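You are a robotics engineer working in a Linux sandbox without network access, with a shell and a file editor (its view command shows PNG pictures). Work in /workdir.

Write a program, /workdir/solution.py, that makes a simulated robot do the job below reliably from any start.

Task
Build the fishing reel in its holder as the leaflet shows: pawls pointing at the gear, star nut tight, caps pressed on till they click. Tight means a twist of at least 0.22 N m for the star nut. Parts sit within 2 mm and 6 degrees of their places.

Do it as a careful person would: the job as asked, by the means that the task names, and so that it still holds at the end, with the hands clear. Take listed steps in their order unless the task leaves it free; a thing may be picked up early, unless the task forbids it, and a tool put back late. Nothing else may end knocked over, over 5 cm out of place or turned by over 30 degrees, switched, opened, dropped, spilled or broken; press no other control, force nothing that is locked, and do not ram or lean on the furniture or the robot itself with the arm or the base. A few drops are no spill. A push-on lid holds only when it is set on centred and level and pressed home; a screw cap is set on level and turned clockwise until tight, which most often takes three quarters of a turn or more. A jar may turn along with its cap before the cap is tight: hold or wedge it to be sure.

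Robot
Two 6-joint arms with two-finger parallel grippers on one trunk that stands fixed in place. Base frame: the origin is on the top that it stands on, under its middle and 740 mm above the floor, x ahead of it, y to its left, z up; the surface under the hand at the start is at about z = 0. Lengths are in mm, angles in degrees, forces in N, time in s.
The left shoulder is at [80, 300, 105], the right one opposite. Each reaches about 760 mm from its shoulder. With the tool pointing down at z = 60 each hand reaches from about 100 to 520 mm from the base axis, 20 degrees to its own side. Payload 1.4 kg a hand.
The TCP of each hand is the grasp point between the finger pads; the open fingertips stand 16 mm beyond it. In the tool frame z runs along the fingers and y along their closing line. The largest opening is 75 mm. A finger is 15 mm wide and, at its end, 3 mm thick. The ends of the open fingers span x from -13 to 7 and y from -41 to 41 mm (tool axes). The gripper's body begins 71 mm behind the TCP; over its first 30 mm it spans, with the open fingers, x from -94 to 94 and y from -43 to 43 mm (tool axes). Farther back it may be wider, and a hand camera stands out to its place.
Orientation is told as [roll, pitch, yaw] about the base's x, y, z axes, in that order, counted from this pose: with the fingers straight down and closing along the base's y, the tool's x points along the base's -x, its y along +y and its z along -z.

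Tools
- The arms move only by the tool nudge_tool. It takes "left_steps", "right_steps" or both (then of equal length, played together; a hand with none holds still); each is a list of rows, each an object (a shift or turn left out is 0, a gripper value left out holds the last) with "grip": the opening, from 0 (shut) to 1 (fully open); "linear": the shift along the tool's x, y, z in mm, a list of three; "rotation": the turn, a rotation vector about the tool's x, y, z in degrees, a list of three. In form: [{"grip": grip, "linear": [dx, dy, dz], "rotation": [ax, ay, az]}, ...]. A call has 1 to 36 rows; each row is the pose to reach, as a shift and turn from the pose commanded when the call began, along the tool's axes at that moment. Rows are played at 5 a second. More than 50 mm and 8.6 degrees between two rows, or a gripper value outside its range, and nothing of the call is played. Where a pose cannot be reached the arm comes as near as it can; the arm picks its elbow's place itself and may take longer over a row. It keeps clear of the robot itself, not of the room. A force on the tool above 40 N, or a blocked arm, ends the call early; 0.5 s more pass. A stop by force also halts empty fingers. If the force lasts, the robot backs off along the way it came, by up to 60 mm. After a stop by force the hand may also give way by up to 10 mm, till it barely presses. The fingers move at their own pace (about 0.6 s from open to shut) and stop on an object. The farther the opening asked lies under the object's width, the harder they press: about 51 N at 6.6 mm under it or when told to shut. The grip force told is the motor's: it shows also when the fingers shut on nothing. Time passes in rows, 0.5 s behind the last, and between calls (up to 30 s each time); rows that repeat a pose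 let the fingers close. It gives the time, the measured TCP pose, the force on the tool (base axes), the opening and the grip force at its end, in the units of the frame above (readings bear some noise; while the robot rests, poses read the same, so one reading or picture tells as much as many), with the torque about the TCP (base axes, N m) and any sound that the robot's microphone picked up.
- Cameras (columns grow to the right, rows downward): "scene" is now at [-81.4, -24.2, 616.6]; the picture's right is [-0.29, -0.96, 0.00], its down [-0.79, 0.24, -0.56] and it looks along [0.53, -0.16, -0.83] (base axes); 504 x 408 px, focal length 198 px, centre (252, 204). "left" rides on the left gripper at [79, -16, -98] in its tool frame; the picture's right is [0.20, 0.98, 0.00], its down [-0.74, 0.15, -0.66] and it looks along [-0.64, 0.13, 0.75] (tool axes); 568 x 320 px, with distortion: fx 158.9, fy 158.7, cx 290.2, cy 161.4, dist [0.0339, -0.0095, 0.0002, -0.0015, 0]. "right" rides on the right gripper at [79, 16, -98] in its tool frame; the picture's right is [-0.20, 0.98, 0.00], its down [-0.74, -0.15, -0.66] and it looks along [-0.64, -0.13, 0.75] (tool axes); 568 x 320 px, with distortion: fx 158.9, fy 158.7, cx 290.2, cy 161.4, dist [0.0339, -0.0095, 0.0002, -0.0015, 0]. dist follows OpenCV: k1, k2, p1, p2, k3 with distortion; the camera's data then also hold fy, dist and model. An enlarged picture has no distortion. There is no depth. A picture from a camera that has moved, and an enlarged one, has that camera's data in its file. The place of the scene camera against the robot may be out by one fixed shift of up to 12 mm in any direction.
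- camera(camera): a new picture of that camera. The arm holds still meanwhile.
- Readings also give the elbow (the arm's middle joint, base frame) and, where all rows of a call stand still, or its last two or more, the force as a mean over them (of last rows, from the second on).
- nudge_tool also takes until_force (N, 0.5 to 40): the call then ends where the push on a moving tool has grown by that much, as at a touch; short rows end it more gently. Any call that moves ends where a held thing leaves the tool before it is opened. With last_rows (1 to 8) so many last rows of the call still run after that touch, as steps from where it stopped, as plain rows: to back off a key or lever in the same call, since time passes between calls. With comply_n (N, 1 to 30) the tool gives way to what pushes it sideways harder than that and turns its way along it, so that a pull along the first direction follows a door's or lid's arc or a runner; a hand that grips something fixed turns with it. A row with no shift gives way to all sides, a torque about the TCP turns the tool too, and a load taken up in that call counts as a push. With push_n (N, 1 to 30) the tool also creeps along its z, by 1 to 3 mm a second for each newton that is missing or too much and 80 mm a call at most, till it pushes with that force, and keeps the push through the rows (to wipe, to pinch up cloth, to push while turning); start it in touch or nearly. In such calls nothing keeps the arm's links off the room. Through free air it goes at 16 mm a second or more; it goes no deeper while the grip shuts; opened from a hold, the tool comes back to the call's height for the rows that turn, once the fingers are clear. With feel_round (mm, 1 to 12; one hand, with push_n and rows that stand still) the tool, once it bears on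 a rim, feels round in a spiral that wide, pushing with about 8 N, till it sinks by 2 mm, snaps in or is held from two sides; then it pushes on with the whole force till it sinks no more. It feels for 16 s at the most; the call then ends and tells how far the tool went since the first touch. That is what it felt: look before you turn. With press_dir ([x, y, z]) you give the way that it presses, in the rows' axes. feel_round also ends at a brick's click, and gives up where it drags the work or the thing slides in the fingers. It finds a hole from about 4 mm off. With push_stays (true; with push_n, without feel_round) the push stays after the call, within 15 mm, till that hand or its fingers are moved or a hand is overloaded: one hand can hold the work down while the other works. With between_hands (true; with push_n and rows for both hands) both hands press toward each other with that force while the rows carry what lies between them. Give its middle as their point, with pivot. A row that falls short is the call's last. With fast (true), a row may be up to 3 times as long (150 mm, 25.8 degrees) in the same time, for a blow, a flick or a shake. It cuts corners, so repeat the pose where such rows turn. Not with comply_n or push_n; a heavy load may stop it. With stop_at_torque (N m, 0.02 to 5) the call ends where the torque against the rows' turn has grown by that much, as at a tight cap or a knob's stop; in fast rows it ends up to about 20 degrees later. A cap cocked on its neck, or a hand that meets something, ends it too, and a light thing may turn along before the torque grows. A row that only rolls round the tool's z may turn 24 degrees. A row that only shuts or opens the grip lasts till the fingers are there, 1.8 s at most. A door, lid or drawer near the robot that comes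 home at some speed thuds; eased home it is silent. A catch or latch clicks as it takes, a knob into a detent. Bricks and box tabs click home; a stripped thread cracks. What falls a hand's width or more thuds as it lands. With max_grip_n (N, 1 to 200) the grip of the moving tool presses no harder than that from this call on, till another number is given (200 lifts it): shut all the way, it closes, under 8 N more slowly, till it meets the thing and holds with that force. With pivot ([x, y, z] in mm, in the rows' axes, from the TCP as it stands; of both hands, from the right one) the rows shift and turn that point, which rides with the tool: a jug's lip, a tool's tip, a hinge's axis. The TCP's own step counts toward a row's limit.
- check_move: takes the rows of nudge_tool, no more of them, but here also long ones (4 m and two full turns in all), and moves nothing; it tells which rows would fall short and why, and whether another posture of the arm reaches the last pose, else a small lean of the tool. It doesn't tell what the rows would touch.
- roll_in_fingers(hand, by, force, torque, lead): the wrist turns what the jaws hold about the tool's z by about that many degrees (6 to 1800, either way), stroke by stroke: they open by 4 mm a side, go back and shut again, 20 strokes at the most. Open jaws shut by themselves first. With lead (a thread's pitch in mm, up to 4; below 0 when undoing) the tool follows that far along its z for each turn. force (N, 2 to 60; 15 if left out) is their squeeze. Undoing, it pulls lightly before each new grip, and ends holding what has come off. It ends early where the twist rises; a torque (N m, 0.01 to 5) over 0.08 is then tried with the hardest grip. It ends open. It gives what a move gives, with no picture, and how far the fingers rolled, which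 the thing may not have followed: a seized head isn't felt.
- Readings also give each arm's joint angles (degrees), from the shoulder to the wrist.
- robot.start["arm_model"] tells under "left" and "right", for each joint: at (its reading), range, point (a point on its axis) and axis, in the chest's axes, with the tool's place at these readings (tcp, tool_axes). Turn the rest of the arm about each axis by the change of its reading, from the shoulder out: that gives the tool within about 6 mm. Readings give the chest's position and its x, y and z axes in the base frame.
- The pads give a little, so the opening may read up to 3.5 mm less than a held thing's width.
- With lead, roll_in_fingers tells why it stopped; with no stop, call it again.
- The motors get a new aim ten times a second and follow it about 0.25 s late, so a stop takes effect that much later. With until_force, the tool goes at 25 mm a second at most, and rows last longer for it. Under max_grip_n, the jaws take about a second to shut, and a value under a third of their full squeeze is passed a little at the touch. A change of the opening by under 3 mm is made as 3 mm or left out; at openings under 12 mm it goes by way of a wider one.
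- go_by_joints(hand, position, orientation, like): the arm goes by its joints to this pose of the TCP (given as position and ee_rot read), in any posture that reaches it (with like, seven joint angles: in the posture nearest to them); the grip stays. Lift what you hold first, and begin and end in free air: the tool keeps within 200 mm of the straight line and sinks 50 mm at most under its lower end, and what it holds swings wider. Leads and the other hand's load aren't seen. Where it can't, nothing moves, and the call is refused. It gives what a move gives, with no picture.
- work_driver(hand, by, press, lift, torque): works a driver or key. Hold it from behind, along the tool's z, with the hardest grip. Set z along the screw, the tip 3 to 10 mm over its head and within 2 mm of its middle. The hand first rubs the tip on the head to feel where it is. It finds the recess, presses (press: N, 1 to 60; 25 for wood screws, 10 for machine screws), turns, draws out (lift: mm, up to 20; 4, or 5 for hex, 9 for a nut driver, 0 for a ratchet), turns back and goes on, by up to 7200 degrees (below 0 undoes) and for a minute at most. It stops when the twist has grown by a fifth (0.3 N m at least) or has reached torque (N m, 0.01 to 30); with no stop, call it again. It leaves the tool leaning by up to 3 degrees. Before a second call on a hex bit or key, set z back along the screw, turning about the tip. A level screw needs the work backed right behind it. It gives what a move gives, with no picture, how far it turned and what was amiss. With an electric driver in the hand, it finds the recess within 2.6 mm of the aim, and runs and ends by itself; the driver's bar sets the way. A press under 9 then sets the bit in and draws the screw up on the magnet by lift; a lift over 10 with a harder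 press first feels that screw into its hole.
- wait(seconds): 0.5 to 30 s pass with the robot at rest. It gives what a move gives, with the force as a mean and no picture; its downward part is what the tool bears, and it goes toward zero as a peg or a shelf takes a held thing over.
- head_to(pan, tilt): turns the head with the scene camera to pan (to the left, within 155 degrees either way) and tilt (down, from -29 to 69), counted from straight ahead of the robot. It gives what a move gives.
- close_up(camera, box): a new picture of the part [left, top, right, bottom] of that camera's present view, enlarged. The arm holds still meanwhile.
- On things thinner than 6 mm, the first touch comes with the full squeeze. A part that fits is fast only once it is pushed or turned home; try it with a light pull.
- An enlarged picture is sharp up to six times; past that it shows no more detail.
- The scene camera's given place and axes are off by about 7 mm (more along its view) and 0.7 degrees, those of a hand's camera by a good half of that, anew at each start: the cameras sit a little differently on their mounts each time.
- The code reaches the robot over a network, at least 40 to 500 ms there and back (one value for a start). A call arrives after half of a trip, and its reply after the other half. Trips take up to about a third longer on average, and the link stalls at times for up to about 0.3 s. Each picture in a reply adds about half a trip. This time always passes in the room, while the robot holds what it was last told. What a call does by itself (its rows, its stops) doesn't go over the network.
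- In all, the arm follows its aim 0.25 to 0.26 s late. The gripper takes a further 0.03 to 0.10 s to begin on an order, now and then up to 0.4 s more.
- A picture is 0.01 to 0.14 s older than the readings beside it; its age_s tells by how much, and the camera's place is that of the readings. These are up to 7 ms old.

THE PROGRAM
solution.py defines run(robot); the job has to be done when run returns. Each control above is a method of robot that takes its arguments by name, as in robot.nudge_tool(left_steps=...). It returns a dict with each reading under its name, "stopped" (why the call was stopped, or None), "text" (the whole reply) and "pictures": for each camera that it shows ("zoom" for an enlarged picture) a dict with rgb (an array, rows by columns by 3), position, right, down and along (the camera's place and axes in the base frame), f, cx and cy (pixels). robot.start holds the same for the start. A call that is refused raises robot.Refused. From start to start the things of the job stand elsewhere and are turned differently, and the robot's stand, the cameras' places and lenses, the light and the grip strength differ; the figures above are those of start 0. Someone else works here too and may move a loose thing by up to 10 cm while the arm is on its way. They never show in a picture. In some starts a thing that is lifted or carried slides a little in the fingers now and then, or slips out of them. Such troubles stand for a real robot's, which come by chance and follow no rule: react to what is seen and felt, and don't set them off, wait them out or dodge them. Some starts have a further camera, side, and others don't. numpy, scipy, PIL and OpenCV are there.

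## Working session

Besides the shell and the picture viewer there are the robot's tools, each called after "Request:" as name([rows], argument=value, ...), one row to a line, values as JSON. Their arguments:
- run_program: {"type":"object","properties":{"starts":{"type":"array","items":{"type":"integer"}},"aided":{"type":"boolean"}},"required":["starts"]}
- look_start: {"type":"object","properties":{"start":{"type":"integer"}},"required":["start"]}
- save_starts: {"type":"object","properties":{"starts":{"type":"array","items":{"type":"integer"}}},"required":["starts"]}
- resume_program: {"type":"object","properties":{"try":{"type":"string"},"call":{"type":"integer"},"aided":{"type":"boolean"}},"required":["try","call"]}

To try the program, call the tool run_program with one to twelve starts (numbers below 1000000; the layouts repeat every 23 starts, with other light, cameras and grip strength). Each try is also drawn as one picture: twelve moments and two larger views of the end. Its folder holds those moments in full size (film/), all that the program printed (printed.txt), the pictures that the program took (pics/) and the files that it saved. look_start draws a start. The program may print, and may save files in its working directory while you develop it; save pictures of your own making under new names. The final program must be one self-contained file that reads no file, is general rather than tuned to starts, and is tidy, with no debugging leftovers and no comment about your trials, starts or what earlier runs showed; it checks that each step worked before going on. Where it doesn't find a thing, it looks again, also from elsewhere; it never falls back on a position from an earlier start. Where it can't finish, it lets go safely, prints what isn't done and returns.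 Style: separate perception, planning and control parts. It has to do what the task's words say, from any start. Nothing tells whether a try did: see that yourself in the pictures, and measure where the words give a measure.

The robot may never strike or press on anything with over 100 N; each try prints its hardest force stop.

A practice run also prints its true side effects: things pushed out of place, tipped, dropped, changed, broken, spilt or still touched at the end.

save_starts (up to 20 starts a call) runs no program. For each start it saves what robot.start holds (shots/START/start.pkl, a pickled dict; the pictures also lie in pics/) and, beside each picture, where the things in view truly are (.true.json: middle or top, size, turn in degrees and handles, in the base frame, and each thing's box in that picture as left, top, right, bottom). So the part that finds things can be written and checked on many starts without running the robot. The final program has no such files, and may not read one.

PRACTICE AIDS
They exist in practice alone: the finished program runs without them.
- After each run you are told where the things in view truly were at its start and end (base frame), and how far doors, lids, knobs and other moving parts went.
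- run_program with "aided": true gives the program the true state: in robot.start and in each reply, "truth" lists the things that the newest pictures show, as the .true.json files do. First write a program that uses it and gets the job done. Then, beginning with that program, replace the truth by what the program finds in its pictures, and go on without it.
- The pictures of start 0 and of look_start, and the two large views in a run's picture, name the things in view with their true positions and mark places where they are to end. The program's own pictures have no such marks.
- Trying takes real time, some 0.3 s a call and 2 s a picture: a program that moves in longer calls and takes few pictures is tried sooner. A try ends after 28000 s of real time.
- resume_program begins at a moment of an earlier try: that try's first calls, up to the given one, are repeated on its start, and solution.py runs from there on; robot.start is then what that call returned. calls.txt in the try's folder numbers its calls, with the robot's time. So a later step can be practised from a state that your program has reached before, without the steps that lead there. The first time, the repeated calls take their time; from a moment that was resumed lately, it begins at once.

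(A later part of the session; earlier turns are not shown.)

```bash
cd /workdir && cat dig.py | head -50; cat dev/trace.py | grep -n "TRUTH" -B22 -A6 | head -70
```

```text
import sys,glob,re,numpy as np
# stat.py RUN : per-start digest
for d in sorted(glob.glob(f'runs/{sys.argv[1]}*')):
    L=open(d+'/trace.txt').read().split('\n');print('==',d[5:],end=' ');first=False;out=[];fit=''
    for l in L:
        l=re.sub(r'\s+',' ',l.replace('[ ','[')).strip()
        if '==== FIT' in l: fit=l.split()[3]
        if 'closed' in l: first=True
        m=re.search(r'held (#\d+) (.*?) ([\d.]+) gap ([\d.]+) d \[(.*?)\] \[(.*?)\]',l)
        if m:
            dd=np.array(m[5].split(),float);r=np.array(m[6].split(),float)
            if float(m[3])<.35 or np.linalg.norm(dd)>(3 if first else .7) or np.linalg.norm(r[:2])>(3 if first else 1.2): out.append(f'{fit}: '+l)
            first=False
        if re.search('PRINT|TEXT|DRAG|SET_DOWN|PRESS|TURN|RECOVER',l): out.append(f'{fit}: '+l[:int(sys.argv[2]) if len(sys.argv)>2 else 130])
    print('last fit',fit,L[-2][:30]);[print('  ',o) for o in out]
91-@_wrap(Builder,'press_home')
92-def _(old,s,*a): T('PRESS');return old(s,*a)
93-@_wrap(Arm,'swing')
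94-def _(old,s,t,ab,an,*a,**k):
95-    r=old(s,t,ab,an,*a,**k)
96-    if s.load: T('  swing',an,'z',s.load.pose.p[2],'xy',(s.load.pose.p-ab)[:2],'ft',s.twist,'gap',s.gap)
97-    return r
98-@_wrap(Posture,'felt')
99-def _(old,s,p,h): T('  felt',p[2]-h);old(s,p,h)
100-@_wrap(Arm,'close')
101-def _(old,s,f): r=old(s,f);T('  closed',s.gap,s.reply[s.side+'_finger_force']);return r
102-@_wrap(Builder,'fit')
103-def _(old,s,seat):
104-    if seat not in s.fitted: pickle.dump(_state(s),open(f'state{SEATS.index(seat)}.pkl','wb'))
105-    T('==== FIT',SEATS.index(seat),seat.kind.name,'call',s.robot.n,'cpu',int(time.process_time()));return old(s,seat)
106-def _state(s):
107-    return dict(things=[(t.kind.name,t.pose.p,t.pose.R,t.state,{k.name:v for k,v in t.merits.items()},t.unsure) for t in s.scene.things],maps=(s.scene.bare,s.scene.foreign,s.scene.searched),n=s.robot.n,
108-      arms=[(a.aim,a.trail,a.posture.errors,a.posture.covariance,a.eye.mount.p,a.eye.mount.R) for a in s.arms])
109-_TR={}
110-def _truth(tr):
111-    for t in (tr['things'] if isinstance(tr,dict) else tr):
112-        key=t['name'];v=(tuple(t.get('centre',t.get('top',()))),t.get('yaw'),*(['tilt',t['tilt']] if t.get('tilt') else []))
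113:        if key not in _TR: _TR[key]=[];_TR.setdefault('first',T('TRUTH0',t) or 1)
114-        if v not in _TR[key]:
115:            if _RT[0]>0: T('      TRUTH',key,*v)
116-            _TR[key].append(v)
117-class _Robot:
118-    def __init__(s,r): s._r=r;s.n=0;s.start=r.start;s.Refused=r.Refused
119-    def __getattr__(s,k):
120-        f=getattr(s._r,k)
121-        def g(**kw):
```

```bash
cd /workdir && for d in runs/049_*; do echo "== $d"; grep "TRUTH check pawl" $d/trace.txt | grep " 29.0)\| 28.0)\| 30.0)" | awk '{k=$5$6; last[k]=$0} END{for(k in last) print last[k]}' | sort -n | tail -4 | tr -s ' ' | tr '\n' ';'; echo; grep -c . $d/trace.txt >/dev/null; grep -o "TEXT.*" $d/trace.txt | grep -v "TEXT stops" | cut -c1-110 | sed 's/[0-9.]\+/N/g' | sort | uniq -c | sort -rn | head -6;  done; grep "TRUTH0" runs/049_start207/trace.txt | cut -c1-600; ls runs/049_start207
```

```text
== runs/049_start207
1659.2 TRUTH check pawl (421.0, -230.0, 29.0) 133.00;1660.5 TRUTH check pawl (421.0, -231.0, 29.0) 133.00;1687.0 TRUTH check pawl (377.0, -185.0, 29.0) -47.00;1717.3 TRUTH check pawl (420.0, -231.0, 29.0) 133.00;
      3 TEXT heard: snap
== runs/049_start208
 951.5 TRUTH check pawl (285.0, -211.0, 29.0) 88.00;1004.1 TRUTH check pawl (285.0, -210.0, 29.0) 88.00;1004.1 TRUTH check pawl (286.0, -148.0, 29.0) -94.00;1060.3 TRUTH check pawl (285.0, -148.0, 29.0) -93.00;
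      3 TEXT heard: snap
      1 TEXT stopped in row N (right hand): the held thing left the tool; the commanded pose is now the measured one
== runs/049_start210
 284.4 TRUTH check pawl (285.0, -211.0, 29.0) 89.00; 341.1 TRUTH check pawl (286.0, -211.0, 29.0) 89.00; 348.4 TRUTH check pawl (287.0, -149.0, 29.0) -89.00;1261.0 TRUTH check pawl (284.0, -210.0, 29.0) 88.00;
      3 TEXT heard: snap
      1 TEXT stopped in row N (right hand): the held thing left the tool; the commanded pose is now the measured one
== runs/049_start212
 190.5 TRUTH check pawl (422.0, -231.0, 29.0) 134.00; 241.9 TRUTH check pawl (378.0, -187.0, 29.0) -45.00; 441.5 TRUTH check pawl (378.0, -188.0, 29.0) -45.00; 447.1 TRUTH check pawl (422.0, -232.0, 29.0) 135.00;
      3 TEXT heard: snap
== runs/049_start213
 466.3 TRUTH check pawl (286.0, 151.0, 29.0) -91.00; 512.5 TRUTH check pawl (285.0, 89.0, 29.0) 88.00; 518.8 TRUTH check pawl (285.0, 151.0, 29.0) -91.00; 570.9 TRUTH check pawl (286.0, 152.0, 29.0) -91.00;
      3 TEXT heard: snap
== runs/049_start215
 553.5 TRUTH check pawl (285.0, -149.0, 29.0) -91.00; 593.6 TRUTH check pawl (285.0, -212.0, 29.0) 90.00; 596.4 TRUTH check pawl (286.0, -149.0, 29.0) -91.00; 645.2 TRUTH check pawl (286.0, -212.0, 29.0) 90.00;
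      3 TEXT heard: snap
== runs/049_start216
 609.5 TRUTH check pawl (379.0, 189.0, 29.0) -136.00; 789.7 TRUTH check pawl (335.0, 145.0, 29.0) 43.00;1559.5 TRUTH check pawl (334.0, 146.0, 29.0) 43.00;1717.9 TRUTH check pawl (334.0, 145.0, 29.0) 44.00;
      3 TEXT heard: snap
      1 TEXT left hand out of reach, approached as far as the arm can: row N (row N: the arm is stretched; short by N
== runs/049_start218
 246.0 TRUTH check pawl (380.0, 188.0, 29.0) -135.00; 965.6 TRUTH check pawl (335.0, 145.0, 29.0) 45.00;1097.2 TRUTH check pawl (380.0, 189.0, 29.0) -136.00;1154.3 TRUTH check pawl (335.0, 146.0, 29.0) 45.00;
      3 TEXT heard: snap
      1 TEXT stopped in row N (left hand): the held thing left the tool; the commanded pose is now the measured one
== runs/049_start219
 255.2 TRUTH check pawl (335.0, 215.0, 29.0) 45.00 tilt 1;1055.0 TRUTH check pawl (380.0, 260.0, 29.0) -135.00;1175.9 TRUTH check pawl (336.0, 216.0, 29.0) 45.00;1735.9 TRUTH check pawl (335.0, 216.0, 29.0) 46.00;
      3 TEXT heard: snap
== runs/049_start221
 956.6 TRUTH check pawl (378.0, -185.0, 29.0) -45.00;1000.8 TRUTH check pawl (421.0, -230.0, 29.0) 133.00;1025.3 TRUTH check pawl (377.0, -185.0, 29.0) -45.00;1045.2 TRUTH check pawl (421.0, -231.0, 29.0) 132.00;
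      3 TEXT heard: snap
== runs/049_start223
1369.2 TRUTH check pawl (379.0, 260.0, 29.0) -134.00;1373.6 TRUTH check pawl (334.0, 215.0, 29.0) 43.00;1462.5 TRUTH check pawl (335.0, 216.0, 29.0) 43.00;1579.8 TRUTH check pawl (335.0, 215.0, 29.0) 43.00;
      3 TEXT heard: snap
== runs/049_start228
1075.0 TRUTH check pawl (286.0, -149.0, 29.0) -89.00;1108.4 TRUTH check pawl (285.0, -149.0, 29.0) -89.00;1108.4 TRUTH check pawl (285.0, -211.0, 29.0) 89.00;1110.9 TRUTH check pawl (285.0, -210.0, 29.0) 87.00;
      3 TEXT heard: snap
      1 TEXT right hand out of reach, approached as far as the arm can: row N (row N: the arm would meet the robot's b
   0.0 TRUTH0 {'name': 'reel back plate', 'centre': [184.0, -76.0, 49.0], 'size': [120.0, 162.0, 98.0], 'yaw': 140.0, 'tilt': 0, 'foot_top_z': [0.0, 98.0]}
   0.0 TRUTH0 {'name': 'check pawl', 'centre': [107.0, 82.0, 5.0], 'size': [22.0, 15.0, 9.0], 'yaw': -32.0, 'tilt': 0, 'foot_top_z': [0.0, 9.0]}
   0.0 TRUTH0 {'name': 'ratchet gear', 'centre': [70.0, 152.0, 5.0], 'size': [37.0, 37.0, 9.0], 'yaw': 41.0, 'tilt': 0, 'foot_top_z': [0.0, 9.0]}
   0.0 TRUTH0 {'name': 'ball bearing', 'centre': [520.0, -95.0, 4.0], 'size': [24.0, 24.0, 8.0], 'yaw': 180.0, 'tilt': 0, 'foot_top_z': [0.0, 8.0]}
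   0.0 TRUTH0 {'name': 'line spool', 'centre': [628.0, -484.0, 29.0], 'size': [108.0, 108.0, 57.0], 'yaw': 125.0, 'tilt': 0, 'foot_top_z': [0.0, 57.0]}
   0.0 TRUTH0 {'name': 'cork washer', 'centre': [633.0, -281.0, 17.0], 'size': [34.0, 34.0, 3.0], 'yaw': -59.0, 'tilt': 0, 'foot_top_z': [15.0, 18.0]}
   0.0 TRUTH0 {'name': 'pressure plate', 'centre': [353.0, -442.0, 4.0], 'size': [34.0, 34.0, 8.0], 'yaw': 97.0, 'tilt': 0, 'foot_top_z': [0.0, 8.0]}
   0.0 TRUTH0 {'name': 'spacer sleeve', 'centre': [815.0, -326.0, 6.0], 'size': [20.0, 20.0, 12.0], 'yaw': -22.0, 'tilt': 0, 'foot_top_z': [0.0, 12.0]}
   0.0 TRUTH0 {'name': 'reel handle', 'centre': [764.0, -285.0, 13.0], 'size': [18.0, 18.0, 25.0], 'yaw': 85.0, 'tilt': 0, 'foot_top_z': [0.0, 25.0]}
   0.0 TRUTH0 {'name': 'line guard', 'centre': [391.0, -70.0, 21.0], 'size': [50.0, 14.0, 41.0], 'yaw': 149.0, 'tilt': 0, 'foot_top_z': [0.0, 41.0]}
   0.0 TRUTH0 {'name': 'star nut', 'centre': [455.0, -388.0, 6.0], 'size': [44.0, 38.0, 11.0], 'yaw': 153.0, 'tilt': 0, 'foot_top_z': [0.0, 11.0]}
   0.0 TRUTH0 {'name': 'spindle cap', 'centre': [687.0, -345.0, 7.0], 'size': [19.0, 19.0, 13.0], 'yaw': 49.0, 'tilt': 0, 'foot_top_z': [0.0, 13.0]}
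   0.0 TRUTH0 {'name': 'handle cap', 'centre': [256.0, 100.0, 7.0], 'size': [16.0, 16.0, 13.0], 'yaw': -21.0, 'tilt': 0, 'foot_top_z': [0.0, 13.0]}
calls.txt
dbg
film
film.png
pics
printed.txt
solution.py
state0.pkl
state1.pkl
state10.pkl
state11.pkl
state12.pkl
state13.pkl
state14.pkl
state15.pkl
state16.pkl
state2.pkl
state3.pkl
state4.pkl
state5.pkl
state6.pkl
state7.pkl
state8.pkl
state9.pkl
trace.txt
```

```bash
cd /workdir && for s in 207 208 210 212 213 215 216 218 219 221 223 228; do echo "== $s"; grep "swing" runs/049_start$s/trace.txt | tail -3 | tr -s ' ' | cut -c1-120; done; grep -n "def tighten" -A48 src/70_job.py; grep -n "def swing" -A16 src/60_control.py
```

```text
== 207
1717.3 swing -3 z 94.88 xy [-0.2 -0.6] ft 0.41 gap 36.80
1718.6 swing -3 z 94.80 xy [-0.1 -0.8] ft 0.46 gap 36.80
1720.0 swing -3 z 94.98 xy [-0.2 -0.8] ft 0.44 gap 36.80
== 208
1186.4 swing -3 z 94.11 xy [ 0.3 -0.5] ft 0.67 gap 36.80
1199.5 swing -3 z 94.52 xy [-1. 0.3] ft 0.45 gap 36.70
1200.5 swing -3 z 94.49 xy [-1.3 0.5] ft 0.81 gap 36.70
== 210
1057.4 swing -3 z 93.70 xy [-1.3 0.5] ft 0.38 gap 36.80
1058.3 swing -3 z 93.60 xy [-0.9 -0.5] ft 0.52 gap 36.70
1059.3 swing -3 z 93.60 xy [-1.2 -0.4] ft 0.80 gap 36.70
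== 212
1402.9 swing -3 z 94.13 xy [ 1.6 -2.5] ft 0.77 gap 36.60
1419.0 swing -3 z 94.48 xy [-0.5 1. ] ft 0.40 gap 36.60
1420.0 swing -3 z 94.46 xy [-0.7 0.9] ft 0.77 gap 36.60
== 213
1560.6 swing -3 z 93.86 xy [-0.3 -0.7] ft 0.36 gap 37.00
1561.8 swing -3 z 93.57 xy [0.3 0.2] ft 0.47 gap 37.00
1562.9 swing -3 z 93.75 xy [-0.1 -0.4] ft 0.46 gap 37.00
== 215
1464.3 swing -3 z 94.22 xy [ 0.2 -0.8] ft 0.35 gap 36.80
1465.3 swing -3 z 94.44 xy [-0.2 -0.2] ft 0.43 gap 36.80
1466.2 swing -3 z 94.35 xy [ 0.1 -0.5] ft 0.46 gap 36.80
== 216
1544.0 swing -3 z 93.65 xy [-0.2 -2.6] ft 0.72 gap 36.80
1559.5 swing -3 z 93.45 xy [-0.3 -1.3] ft 0.35 gap 36.80
1560.8 swing -3 z 93.52 xy [-0.6 -1.5] ft 0.76 gap 36.80
== 218
1210.6 swing -3 z 93.47 xy [ 0.1 -1. ] ft 0.38 gap 36.60
1211.5 swing -3 z 93.41 xy [-0.8 -1.9] ft 0.51 gap 36.60
1212.5 swing -3 z 93.29 xy [-0.7 -1.4] ft 0.64 gap 36.60
== 219
2085.6 swing -3 z 95.04 xy [0. 1.8] ft 0.38 gap 36.90
2086.7 swing -3 z 94.75 xy [-0.3 0.4] ft 0.58 gap 36.90
2087.9 swing -3 z 95.01 xy [-0.8 1.3] ft 0.76 gap 36.90
== 221
1195.4 swing -3 z 94.48 xy [-0.3 0. ] ft 0.68 gap 36.70
1208.7 swing -3 z 94.68 xy [-1.2 1.6] ft 0.36 gap 36.80
1209.7 swing -3 z 94.65 xy [-1.2 0.7] ft 0.74 gap 36.70
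== 223
1386.2 swing -3 z 93.16 xy [ 0.5 -1. ] ft 0.88 gap 36.70
1402.0 swing -3 z 94.28 xy [0.7 1.5] ft 0.44 gap 36.70
1403.2 swing -3 z 94.09 xy [0.2 0.2] ft 0.71 gap 36.70
== 228
1148.7 swing -3 z 93.60 xy [-0.3 -0.8] ft 0.34 gap 36.70
1149.7 swing -3 z 93.60 xy [-0.5 -0.5] ft 0.48 gap 36.70
1150.6 swing -3 z 93.50 xy [-0.4 -1. ] ft 0.46 gap 36.70
185:    def swing(self, tool, about, angle, push=0.0, **options):
186-        """Turns the tool from a pose about an upright axis."""
187-        angles = np.linspace(0, angle, 1 + math.ceil(abs(angle) / 7.5))[1:]
188-        path = [self.posture.nearest_joints(tool.turned(rot_z(a), about))[0] for a in angles]
189-        return not path or self.follow(path, push=push, **options)
190-
191-    @property
192-    def twist(self):
193-        """The torque against a clockwise turn."""
194-        return float(self.reply[self.side + "_ft_torque"][2])
195-
196-    def settle(self, tool, point=(0, 0, FINGERTIP), within=0.45, tries=4):
197-        """Goes to a pose again and again, till a point of the tool lies right above or at its place; tells if it got near."""
198-        for attempt in range(tries + 2):
199-            miss = tool(point) - self.tool(point)
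200-            near = norm(miss[:2]) < within + 2.5
201-            if near and (attempt >= tries or norm(miss[:2]) < within and abs(miss[2]) < max(within, 1.2)
```

```bash
cd /workdir && sed -n 440,780p src/70_job.py
```

```text
    """Fits the parts one after the other."""

    def __init__(self, robot):
        super().__init__(robot)
        self.fitted, self.fitter = {}, None
        self.twist, self.tight_grips = 0.0, 0

    def seat_pose(self, seat):
        return self.scene.one(seat.base).pose @ seat.pose

    def approach(self, seat):
        """How far above its seat a part is clear of all that is built."""
        return seat.rise if seat.base is HOLDER else HOLDER_TOP + SPINDLE_TOP - self.seat_pose(seat).p[2]

    def built(self, but):
        """The things that sit on other seats than one: the plate square in its pocket, the others centred on their pins."""
        for seat, thing in self.fitted.items():
            place = self.seat_pose(seat)
            if seat is not but and seat.base is HOLDER:
                thing.pose = Pose(thing.pose.p, rot_z(place.yaw + np.clip(wrap(thing.pose.yaw - place.yaw), -1, 1)))
            elif seat is not but:
                thing.pose = Pose(place.p, thing.pose.R)
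        return [thing for seat, thing in self.fitted.items() if seat is not but]

    def best_plan(self, thing, seat, leans):
        """The arm that can best bring a thing to a seat, with cost and grasp; or None."""
        plans = [(plan_move(self.room(arm), thing, self.seat_pose(seat), self.approach(seat), seat.drop, leans), arm)
                 for arm in self.arms if thing.kind is seat.kind]
        plans = [(arm, *plan) for plan, arm in plans if plan and plan[0] < WORST_PLAN]
        return min(plans, key=lambda plan: plan[1], default=None)

    def fetch(self, seat):
        """Gets a part for a seat into a hand that can fit it; a hand that leans far has to do only where no other can."""
        for leans in (LEANS,) if seat.kind is WASHER else (UPRIGHT_LEANS, LEANS):
            for _ in range(8):
                self.search(seat.kind)
                known = self.scene.loose(seat.kind)[:seat.kind.count]
                plans = {thing: self.best_plan(thing, seat, leans) for thing in known if thing.merit > 0.8 * known[0].merit}
                thing = min(plans, key=lambda thing: plans[thing][1] if plans[thing] else WORST_PLAN)
                arm = plans[thing][0] if plans[thing] else self.handiest_arm(thing)
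                thing = self.confirm(arm, thing)
                plan = self.best_plan(thing, seat, leans)
                if plan and plan[0] is arm:
                    self.pick(arm, thing, plan[2])
                    return arm
                if not plan and not any(self.prepare(one, thing, seat, leans) for one in (arm, arm.partner)):
                    break
        self.forget(thing)
        self.begin_afresh()
        raise Trouble(f"the {seat.kind.name} can't be brought to its place")

    def prepare(self, arm, thing, seat, leans):
        """Takes one step toward having a thing stand so that it can be fitted; tells whether there was such a step."""
        goal = self.seat_pose(seat).p
        if thing.kind is not seat.kind:
            return self.stand_up(arm, thing, goal)
        return self.make_handy(arm, thing, goal, lambda pose: self.best_plan(Thing(seat.kind, pose), seat, leans))

    def sight_seat(self, arm, seat):
        """Looks at the load, the holder and the thing that carries the seat."""
        holder, base = self.scene.one(HOLDER), self.scene.one(seat.base)
        near = arm.eye.view(arm.tool([(0, 0, FINGERTIP)]), 4.0 if seat.kind.shape.radius < 30 else 2.0)
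        views = (arm.eye.view([holder.middle - ahead * unit(flat(arm.tool.R[:, 0]))], 1.8) for ahead in (0, 60, 120))
        wide = next(filter(None, views), None)
        if wide is None:
            raise Trouble("the holder is out of sight")
        if arm.load:
            self.check_load(arm, view=near)
            for view in (near, wide):
                view.blockers.append((arm.load.kind.shape, arm.grasp.part))
        built = self.built(seat)
        seated = [self.fitted[seat]] if seat in self.fitted and not arm.load else []
        in_front = [thing.placed for thing in seated + built]
        found = arm.eye.insist(wide, holder, in_front, 0.25, play=holder.unsure / 2, yaw_play=0.5)
        holder.unsure = 0.4
        if base is not holder:
            for thing in [thing for thing in built if thing is base or thing.kind is SPOOL and thing.turned]:
                others = [other.placed for other in seated + built if other is not thing]
                found = arm.eye.follow(wide, thing, others, 0.2, 0.7, 2.0) or found
            pile = {thing: base.pose.inverse() @ thing.pose for thing in self.built(seat) if thing.pose.p[2] >= base.pose.p[2]}
            whole = Shape(Placed(thing.kind.shape, pose) for thing, pose in pile.items())
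            found = arm.eye.follow(near, base, [thing.placed for thing in seated], 0.2, 0.7, 1.0, shape=whole) or found
            for thing in pile.keys() - {base}:
                thing.pose = base.pose @ pile[thing]
        if not found:
            raise Trouble(f"the {base.kind.name} doesn't show")

    def insert(self, arm, seat):
        """Brings the load over its seat, lines it up by sight and lowers it."""
        kind, over = arm.load.kind, self.approach(seat)
        setting = settings_of(self.room(arm), kind, arm.grasp, self.seat_pose(seat), over, seat.drop, slack=1.0)
        if setting is None:
            raise Trouble(f"the {kind.name} has to be taken anew")

        def tool(height):
            return (self.seat_pose(seat) @ Pose(R=rot_z(setting.turn))).raised(height) @ arm.grasp.part.inverse()

        def line_up(pose, **options):
            if not arm.settle(pose, arm.grasp.part.p, **options):
                raise Trouble(f"the {kind.name} can't be lined up")

        def sinks(depth, trial):
            arm.slide(tool(max(seat.rise - depth, setting.short - 1)).shifted(trial), 3.0, free=False)
            return seat.rise - self.height_over(arm, seat) > 0.7 * depth - 1.4

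        self.go(arm, arm.posture.nearest_joints(tool(over + 15))[0])
        if over > seat.rise + 1:
            self.sight_seat(arm, seat)
            line_up(tool(over + 8), within=2.5, tries=1)
            arm.slide(tool(seat.rise + 12), 15.0)
        arm.clicks = 0
        for attempt, (ahead, aside) in enumerate(SEEKING):
            for height in (7, 2.5) if attempt == 0 else (2.5,):
                self.sight_seat(arm, seat)
                arm.slide(tool(seat.rise + height))
            self.sight_seat(arm, seat)
            trial = flat(arm.tool.R @ [ahead, aside, 0])
            line_up(tool(seat.rise + 2).shifted(trial))
            if sinks(7, trial) and (kind in CLICKING or sinks(min(12, seat.rise - setting.short + 1), trial)):
                break
            self.note_standing(arm, seat.rise - 1 - self.height_over(arm, seat))
            arm.slide(tool(seat.rise + 4), free=False)
        else:
            raise Trouble(f"the {kind.name} won't go on")
        self.fitted[seat] = arm.load
        if kind is NUT:
            return arm.press(arm.tool.raised(-10), 5.0)
        lowered = arm.lower(tool(setting.short))
        if seat.firm:
            arm.press(tool(setting.short), FIRM_PUSH, 0.0 if setting.short else 8.0)
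        elif not lowered and self.height_over(arm, seat) > 3 + (setting.short and seat.drop):
            arm.press(tool(setting.short), FIRM_PUSH / 2)
        elif not setting.short and kind is not SPOOL:  # a push on the spool would jolt the pawls
            arm.press(tool(0), LIGHT_PUSH)
        arm.relax()
        thing = arm.load
        self.let_go(arm, FITTED, self.seat_pose(seat).p[2] + max(seat.rise, kind.shape.height + setting.short))
        thing.pose, thing.unsure = self.seat_pose(seat) @ Pose(R=rot_z(setting.turn)), 1.0

    def note_standing(self, arm, sunk):
        """A load that stands on a pin and seems to have sunk is that much nearer to the camera than it looked."""
        sight = unit(arm.grasp.part.p - arm.eye.mount.p)
        if abs(sunk) < 4:
            arm.grasp.part = arm.grasp.part.shifted(0.7 * sunk * sight / min((arm.tool.R @ sight)[2], -0.5))

    def see_home(self, arm, seat):
        """Looks whether a part sits on its seat, and presses it down while it doesn't."""
        thing = self.fitted[seat]
        for tries_left in (2, 1, 0):
            off = self.measure(arm, seat)
            home = off.p[2] < 4.5 and arm.clicks if seat.kind in CLICKING else off.p[2] < (1.3 if seat.firm else 2.5)
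            straight = seat.kind is not PAWL or abs(off.yaw) < 3
            if home and straight or not tries_left:
                break
            if home:
                self.straighten(arm, seat, off.yaw)
            else:
                self.press_home(arm, seat, thing)
        if not home and (off.p[2] > 3.5 or seat.kind in CLICKING):
            raise Stuck(f"the {seat.kind.name} doesn't go home")
        if not straight and abs(off.yaw) > 7:
            raise Trouble("the pawl doesn't point at the gear")
        thing.pose = Pose(self.seat_pose(seat).p, thing.pose.R)

    def straighten(self, arm, seat, turned):
        """Grips a pawl on its pin and turns it back."""
        pawl = self.fitted[seat]
        pawl.pose = Pose(self.seat_pose(seat).p + 1.5 * UP, pawl.pose.R)
        plan = plan_move(self.room(arm, [pawl]), pawl, self.seat_pose(seat).raised(1.5), 0, 0)
        if plan:
            grasp = plan[1]
            tool = pawl.pose @ grasp.part.inverse()
            self.go(arm, arm.posture.nearest_joints(tool.raised(14))[0], grasp.opening)
            self.sight_seat(arm, seat)
            tool = Pose(self.seat_pose(seat).p + 1.5 * UP, pawl.pose.R) @ grasp.part.inverse()
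            for height in (8, 0):
                arm.settle(tool.raised(height), within=0.6)
            arm.close(grasp.hold)
            arm.slide(arm.tool.turned(rot_z(-turned), self.seat_pose(seat).p), free=False)
            arm.open(grasp.opening)
            arm.slide(arm.tool.raised(14))

    def press_home(self, arm, seat, thing):
        """Presses on a part from above with the fingertips."""
        place = Pose(self.seat_pose(seat).p, thing.pose.R)
        clear = max(seat.rise - seat.kind.shape.height, seat.drop, thing.pose.p[2] - place.p[2]) + 8
        tool = plan_press(self.room(arm, [thing]), seat.kind, place, clear)
        if tool is None:
            raise Stuck(f"the {seat.kind.name} can't be pressed home")
        self.go(arm, arm.posture.nearest_joints(tool.raised(clear))[0], PRESSING_GAPS[seat.kind])
        self.sight_seat(arm, seat)
        arm.settle(tool.raised(clear - 4), within=0.8)
        arm.lower(tool)
        arm.press(tool, FIRM_PUSH if seat.firm else FIRM_PUSH / 2, 8.0)
        arm.relax()
        arm.slide(tool.raised(clear), 12.0)

    def measure(self, arm, seat):
        """Looks how a part sits, from elsewhere if need be; returns its pose in its seat's frame."""
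        thing = self.fitted[seat]
        place = Pose(self.seat_pose(seat).p, thing.pose.R)
        others = [other.placed for other in self.scene.things if other.state == FITTED and other is not thing]

        def hidden(eye):
            return hidden_share(thing.kind.shape, place, eye, others)

        for distance in (None, 70.0, 120.0):
            joints = distance and viewpoint(self.room(arm), thing.middle, distance, hidden)
            if joints is not None:
                self.go(arm, joints, 50.0)
            if distance or hidden(arm.tool(arm.eye.mount.p)) < 0.5:
                self.sight_seat(arm, seat)
                fit = arm.eye.seated(thing.kind, Pose(self.seat_pose(seat).p, place.R), seat.rise + 2, others)
                if fit.score > GOOD_FIT:
                    thing.pose = Pose(flat(self.seat_pose(seat).p) + fit.pose.p[2] * UP, rot_z(fit.pose.yaw))
                    return self.seat_pose(seat).inverse() @ fit.pose
        self.forget(self.fitted.pop(seat))
        raise Trouble(f"the {seat.kind.name} isn't on its seat")

    def height_over(self, arm, seat):
        return arm.load.pose.p[2] - self.seat_pose(seat).p[2]

    def screw_on(self, arm, seat):
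        """Turns the nut stroke by stroke, till it is tight in two grips."""
        nut = self.fitted[seat]
        for _ in range(40):
            if not arm.load:
                arm = self.fitter = max(self.arms, key=lambda one: spanner_grasp(self.room(one), nut)[0] + 40 * (one is arm))
                self.grip_nut(arm, seat, nut)
            self.tight_grips = self.tight_grips + 1 if self.stroke(arm, seat) else 0
            arm.relax()
            nut.pose, nut.state = Pose(flat(self.seat_pose(seat).p) + nut.pose.p[2] * UP, rot_z(nut.pose.yaw)), FITTED
            arm.load = None
            arm.open(62)
            if self.tight_grips == 2:
                self.scene.one(SPOOL).turned = True
                arm.slide(arm.tool.raised(35), 12.0)
                if self.measure(arm, seat).p[2] > 2.5:
                    raise Stuck("the star nut jams on the thread")
                return
        raise Stuck("the star nut doesn't get tight")

    def stroke(self, arm, seat):
        """Turns the nut as far as the wrist allows, by short steps once it resists; tells whether it got tight."""
        axis = self.seat_pose(seat).p
        tool = Pose(flat(axis) + (arm.load.pose.p[2] - 1) * UP, rot_z(arm.load.pose.yaw)) @ arm.grasp.part.inverse()
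        left, twists = free_swing(self.room(arm), tool, axis, arm.gap), [0.0, 0.0]
        arm.slide(tool, free=False, push=5.0)
        while left > 0 and min(twists[-2:]) < TIGHT_TWIST and twists[-1] < 1.5 * TIGHT_TWIST:
            snug = self.twist > FREE_TWIST
            step = min(left, 3 if snug else 24 if self.height_over(arm, seat) < 2.5 else 75)
            tool = tool.raised(arm.tool.p[2] - 0.3 - tool.p[2])
            if not arm.swing(tool, axis, -step, 5.0, **{} if snug else {"stop_at_torque": 0.3}):
                self.twist = TIGHT_TWIST
                return False
            tool, left = tool.turned(rot_z(-step), axis), left - step
            twists.append(arm.twist)
            self.twist = max(arm.twist, 0.9 * self.twist)
        return twists[-1] >= TIGHT_TWIST

    def grip_nut(self, arm, seat, nut):
        """Swings the open hand back over the nut, and grips it across its points."""
        for _ in range(3):
            axis, yaw = nut.pose.p, nut.pose.yaw
            grasp = spanner_grasp(self.room(arm), nut)[1]
            above = (nut.pose @ grasp.part.inverse()).raised(6)
            if norm(flat(arm.tool.p - axis)) > 15:
                self.go(arm, arm.posture.nearest_joints(above.raised(30))[0], 62)
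            angle = arm.posture.read[5] - arm.posture.nearest_joints(above)[0][5]
            arm.slide(above.turned(rot_z(-angle), axis), opening=62)
            arm.swing(above.turned(rot_z(-angle), axis), axis, angle)
            self.measure(arm, seat)
            nut.pose = Pose(nut.pose.p, rot_z(yaw + wrap(nut.pose.yaw - yaw, NUT.period)))
            if abs(wrap(nut.pose.yaw - yaw)) < 8 and norm(flat(arm.tool.p - axis)) < 15:
                break
        else:
            raise Trouble("the star nut can't be gripped")
        arm.slide(nut.pose @ grasp.part.inverse(), opening=52)
        arm.settle(nut.pose @ grasp.part.inverse(), within=0.8, tries=2)
        arm.close(grasp.hold)
        part = arm.tool.inverse() @ nut.pose
        grasp.part = part.shifted([0, -part.p[1], 0])
        arm.load, arm.grasp, nut.state = nut, grasp, HELD

    def fit(self, seat):
        """Fits one part, and begins again where a step goes wrong."""
        slipped = False
        self.begin_afresh()
        for _ in range(30):
            try:
                for arm in [arm for arm in self.arms if arm.load]:
                    self.recover(arm, seat, slipped)
                if seat not in self.fitted:
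                    self.fitter = self.fetch(seat)
                    self.insert(self.fitter, seat)
                return (self.screw_on if seat.kind is NUT else self.see_home)(self.fitter, seat)
            except SETBACKS as trouble:
                print("Once more:", trouble)
                slipped = isinstance(trouble, Slip)
        raise Stuck(f"the {seat.kind.name} isn't fitted")

    def recover(self, arm, seat, slipped):
        """Frees a hand after a trouble. A part that slipped out right over its seat may be on it."""
        thing, place = arm.load, self.seat_pose(seat)
        over_seat = thing.kind is seat.kind and norm(flat(thing.pose.p - place.p)) < 6
        if slipped or seat in self.fitted:
            arm.load = None
            if over_seat:
                height = np.clip(thing.pose.p[2] - place.p[2], 0, seat.rise)
                self.fitted[seat], thing.state, thing.pose = thing, FITTED, Pose(place.p + height * UP, rot_z(thing.pose.yaw))
            else:
                self.forget(thing)
            arm.open(arm.grasp.hold.width + 7)
        arm.slide(arm.tool.raised(max(place.p[2] + seat.rise + 12 - thing.pose.p[2], 12) if over_seat else 12), free=False)
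        if arm.load:
            self.put_aside(arm)

    def finish(self):
        """Sets down what is still in a hand, right below it if nowhere else, and draws the arms aside."""
        for arm in sorted(self.arms, key=lambda arm: arm.load is None):
            for step in (self.put_aside, self.put_aside, self.put_under):
                with contextlib.suppress(Trouble, Stuck):
                    if arm.load:
                        step(arm)
            with contextlib.suppress(Trouble):
                self.park(arm)


def run(robot):
    builder, done = Builder(robot), 0
    try:
        builder.start()
        builder.find_holder()
        for seat in STEPS:
            builder.fit(seat)
            done = max(done, SEATS.index(seat) + 1)
        print("The reel is built.")
    except (Stuck, *SETBACKS) as reason:
        print(f"Stopped: {reason}. Not done:", ", ".join(seat.kind.name for seat in SEATS[done:]))
    finally:
        builder.finish()
```

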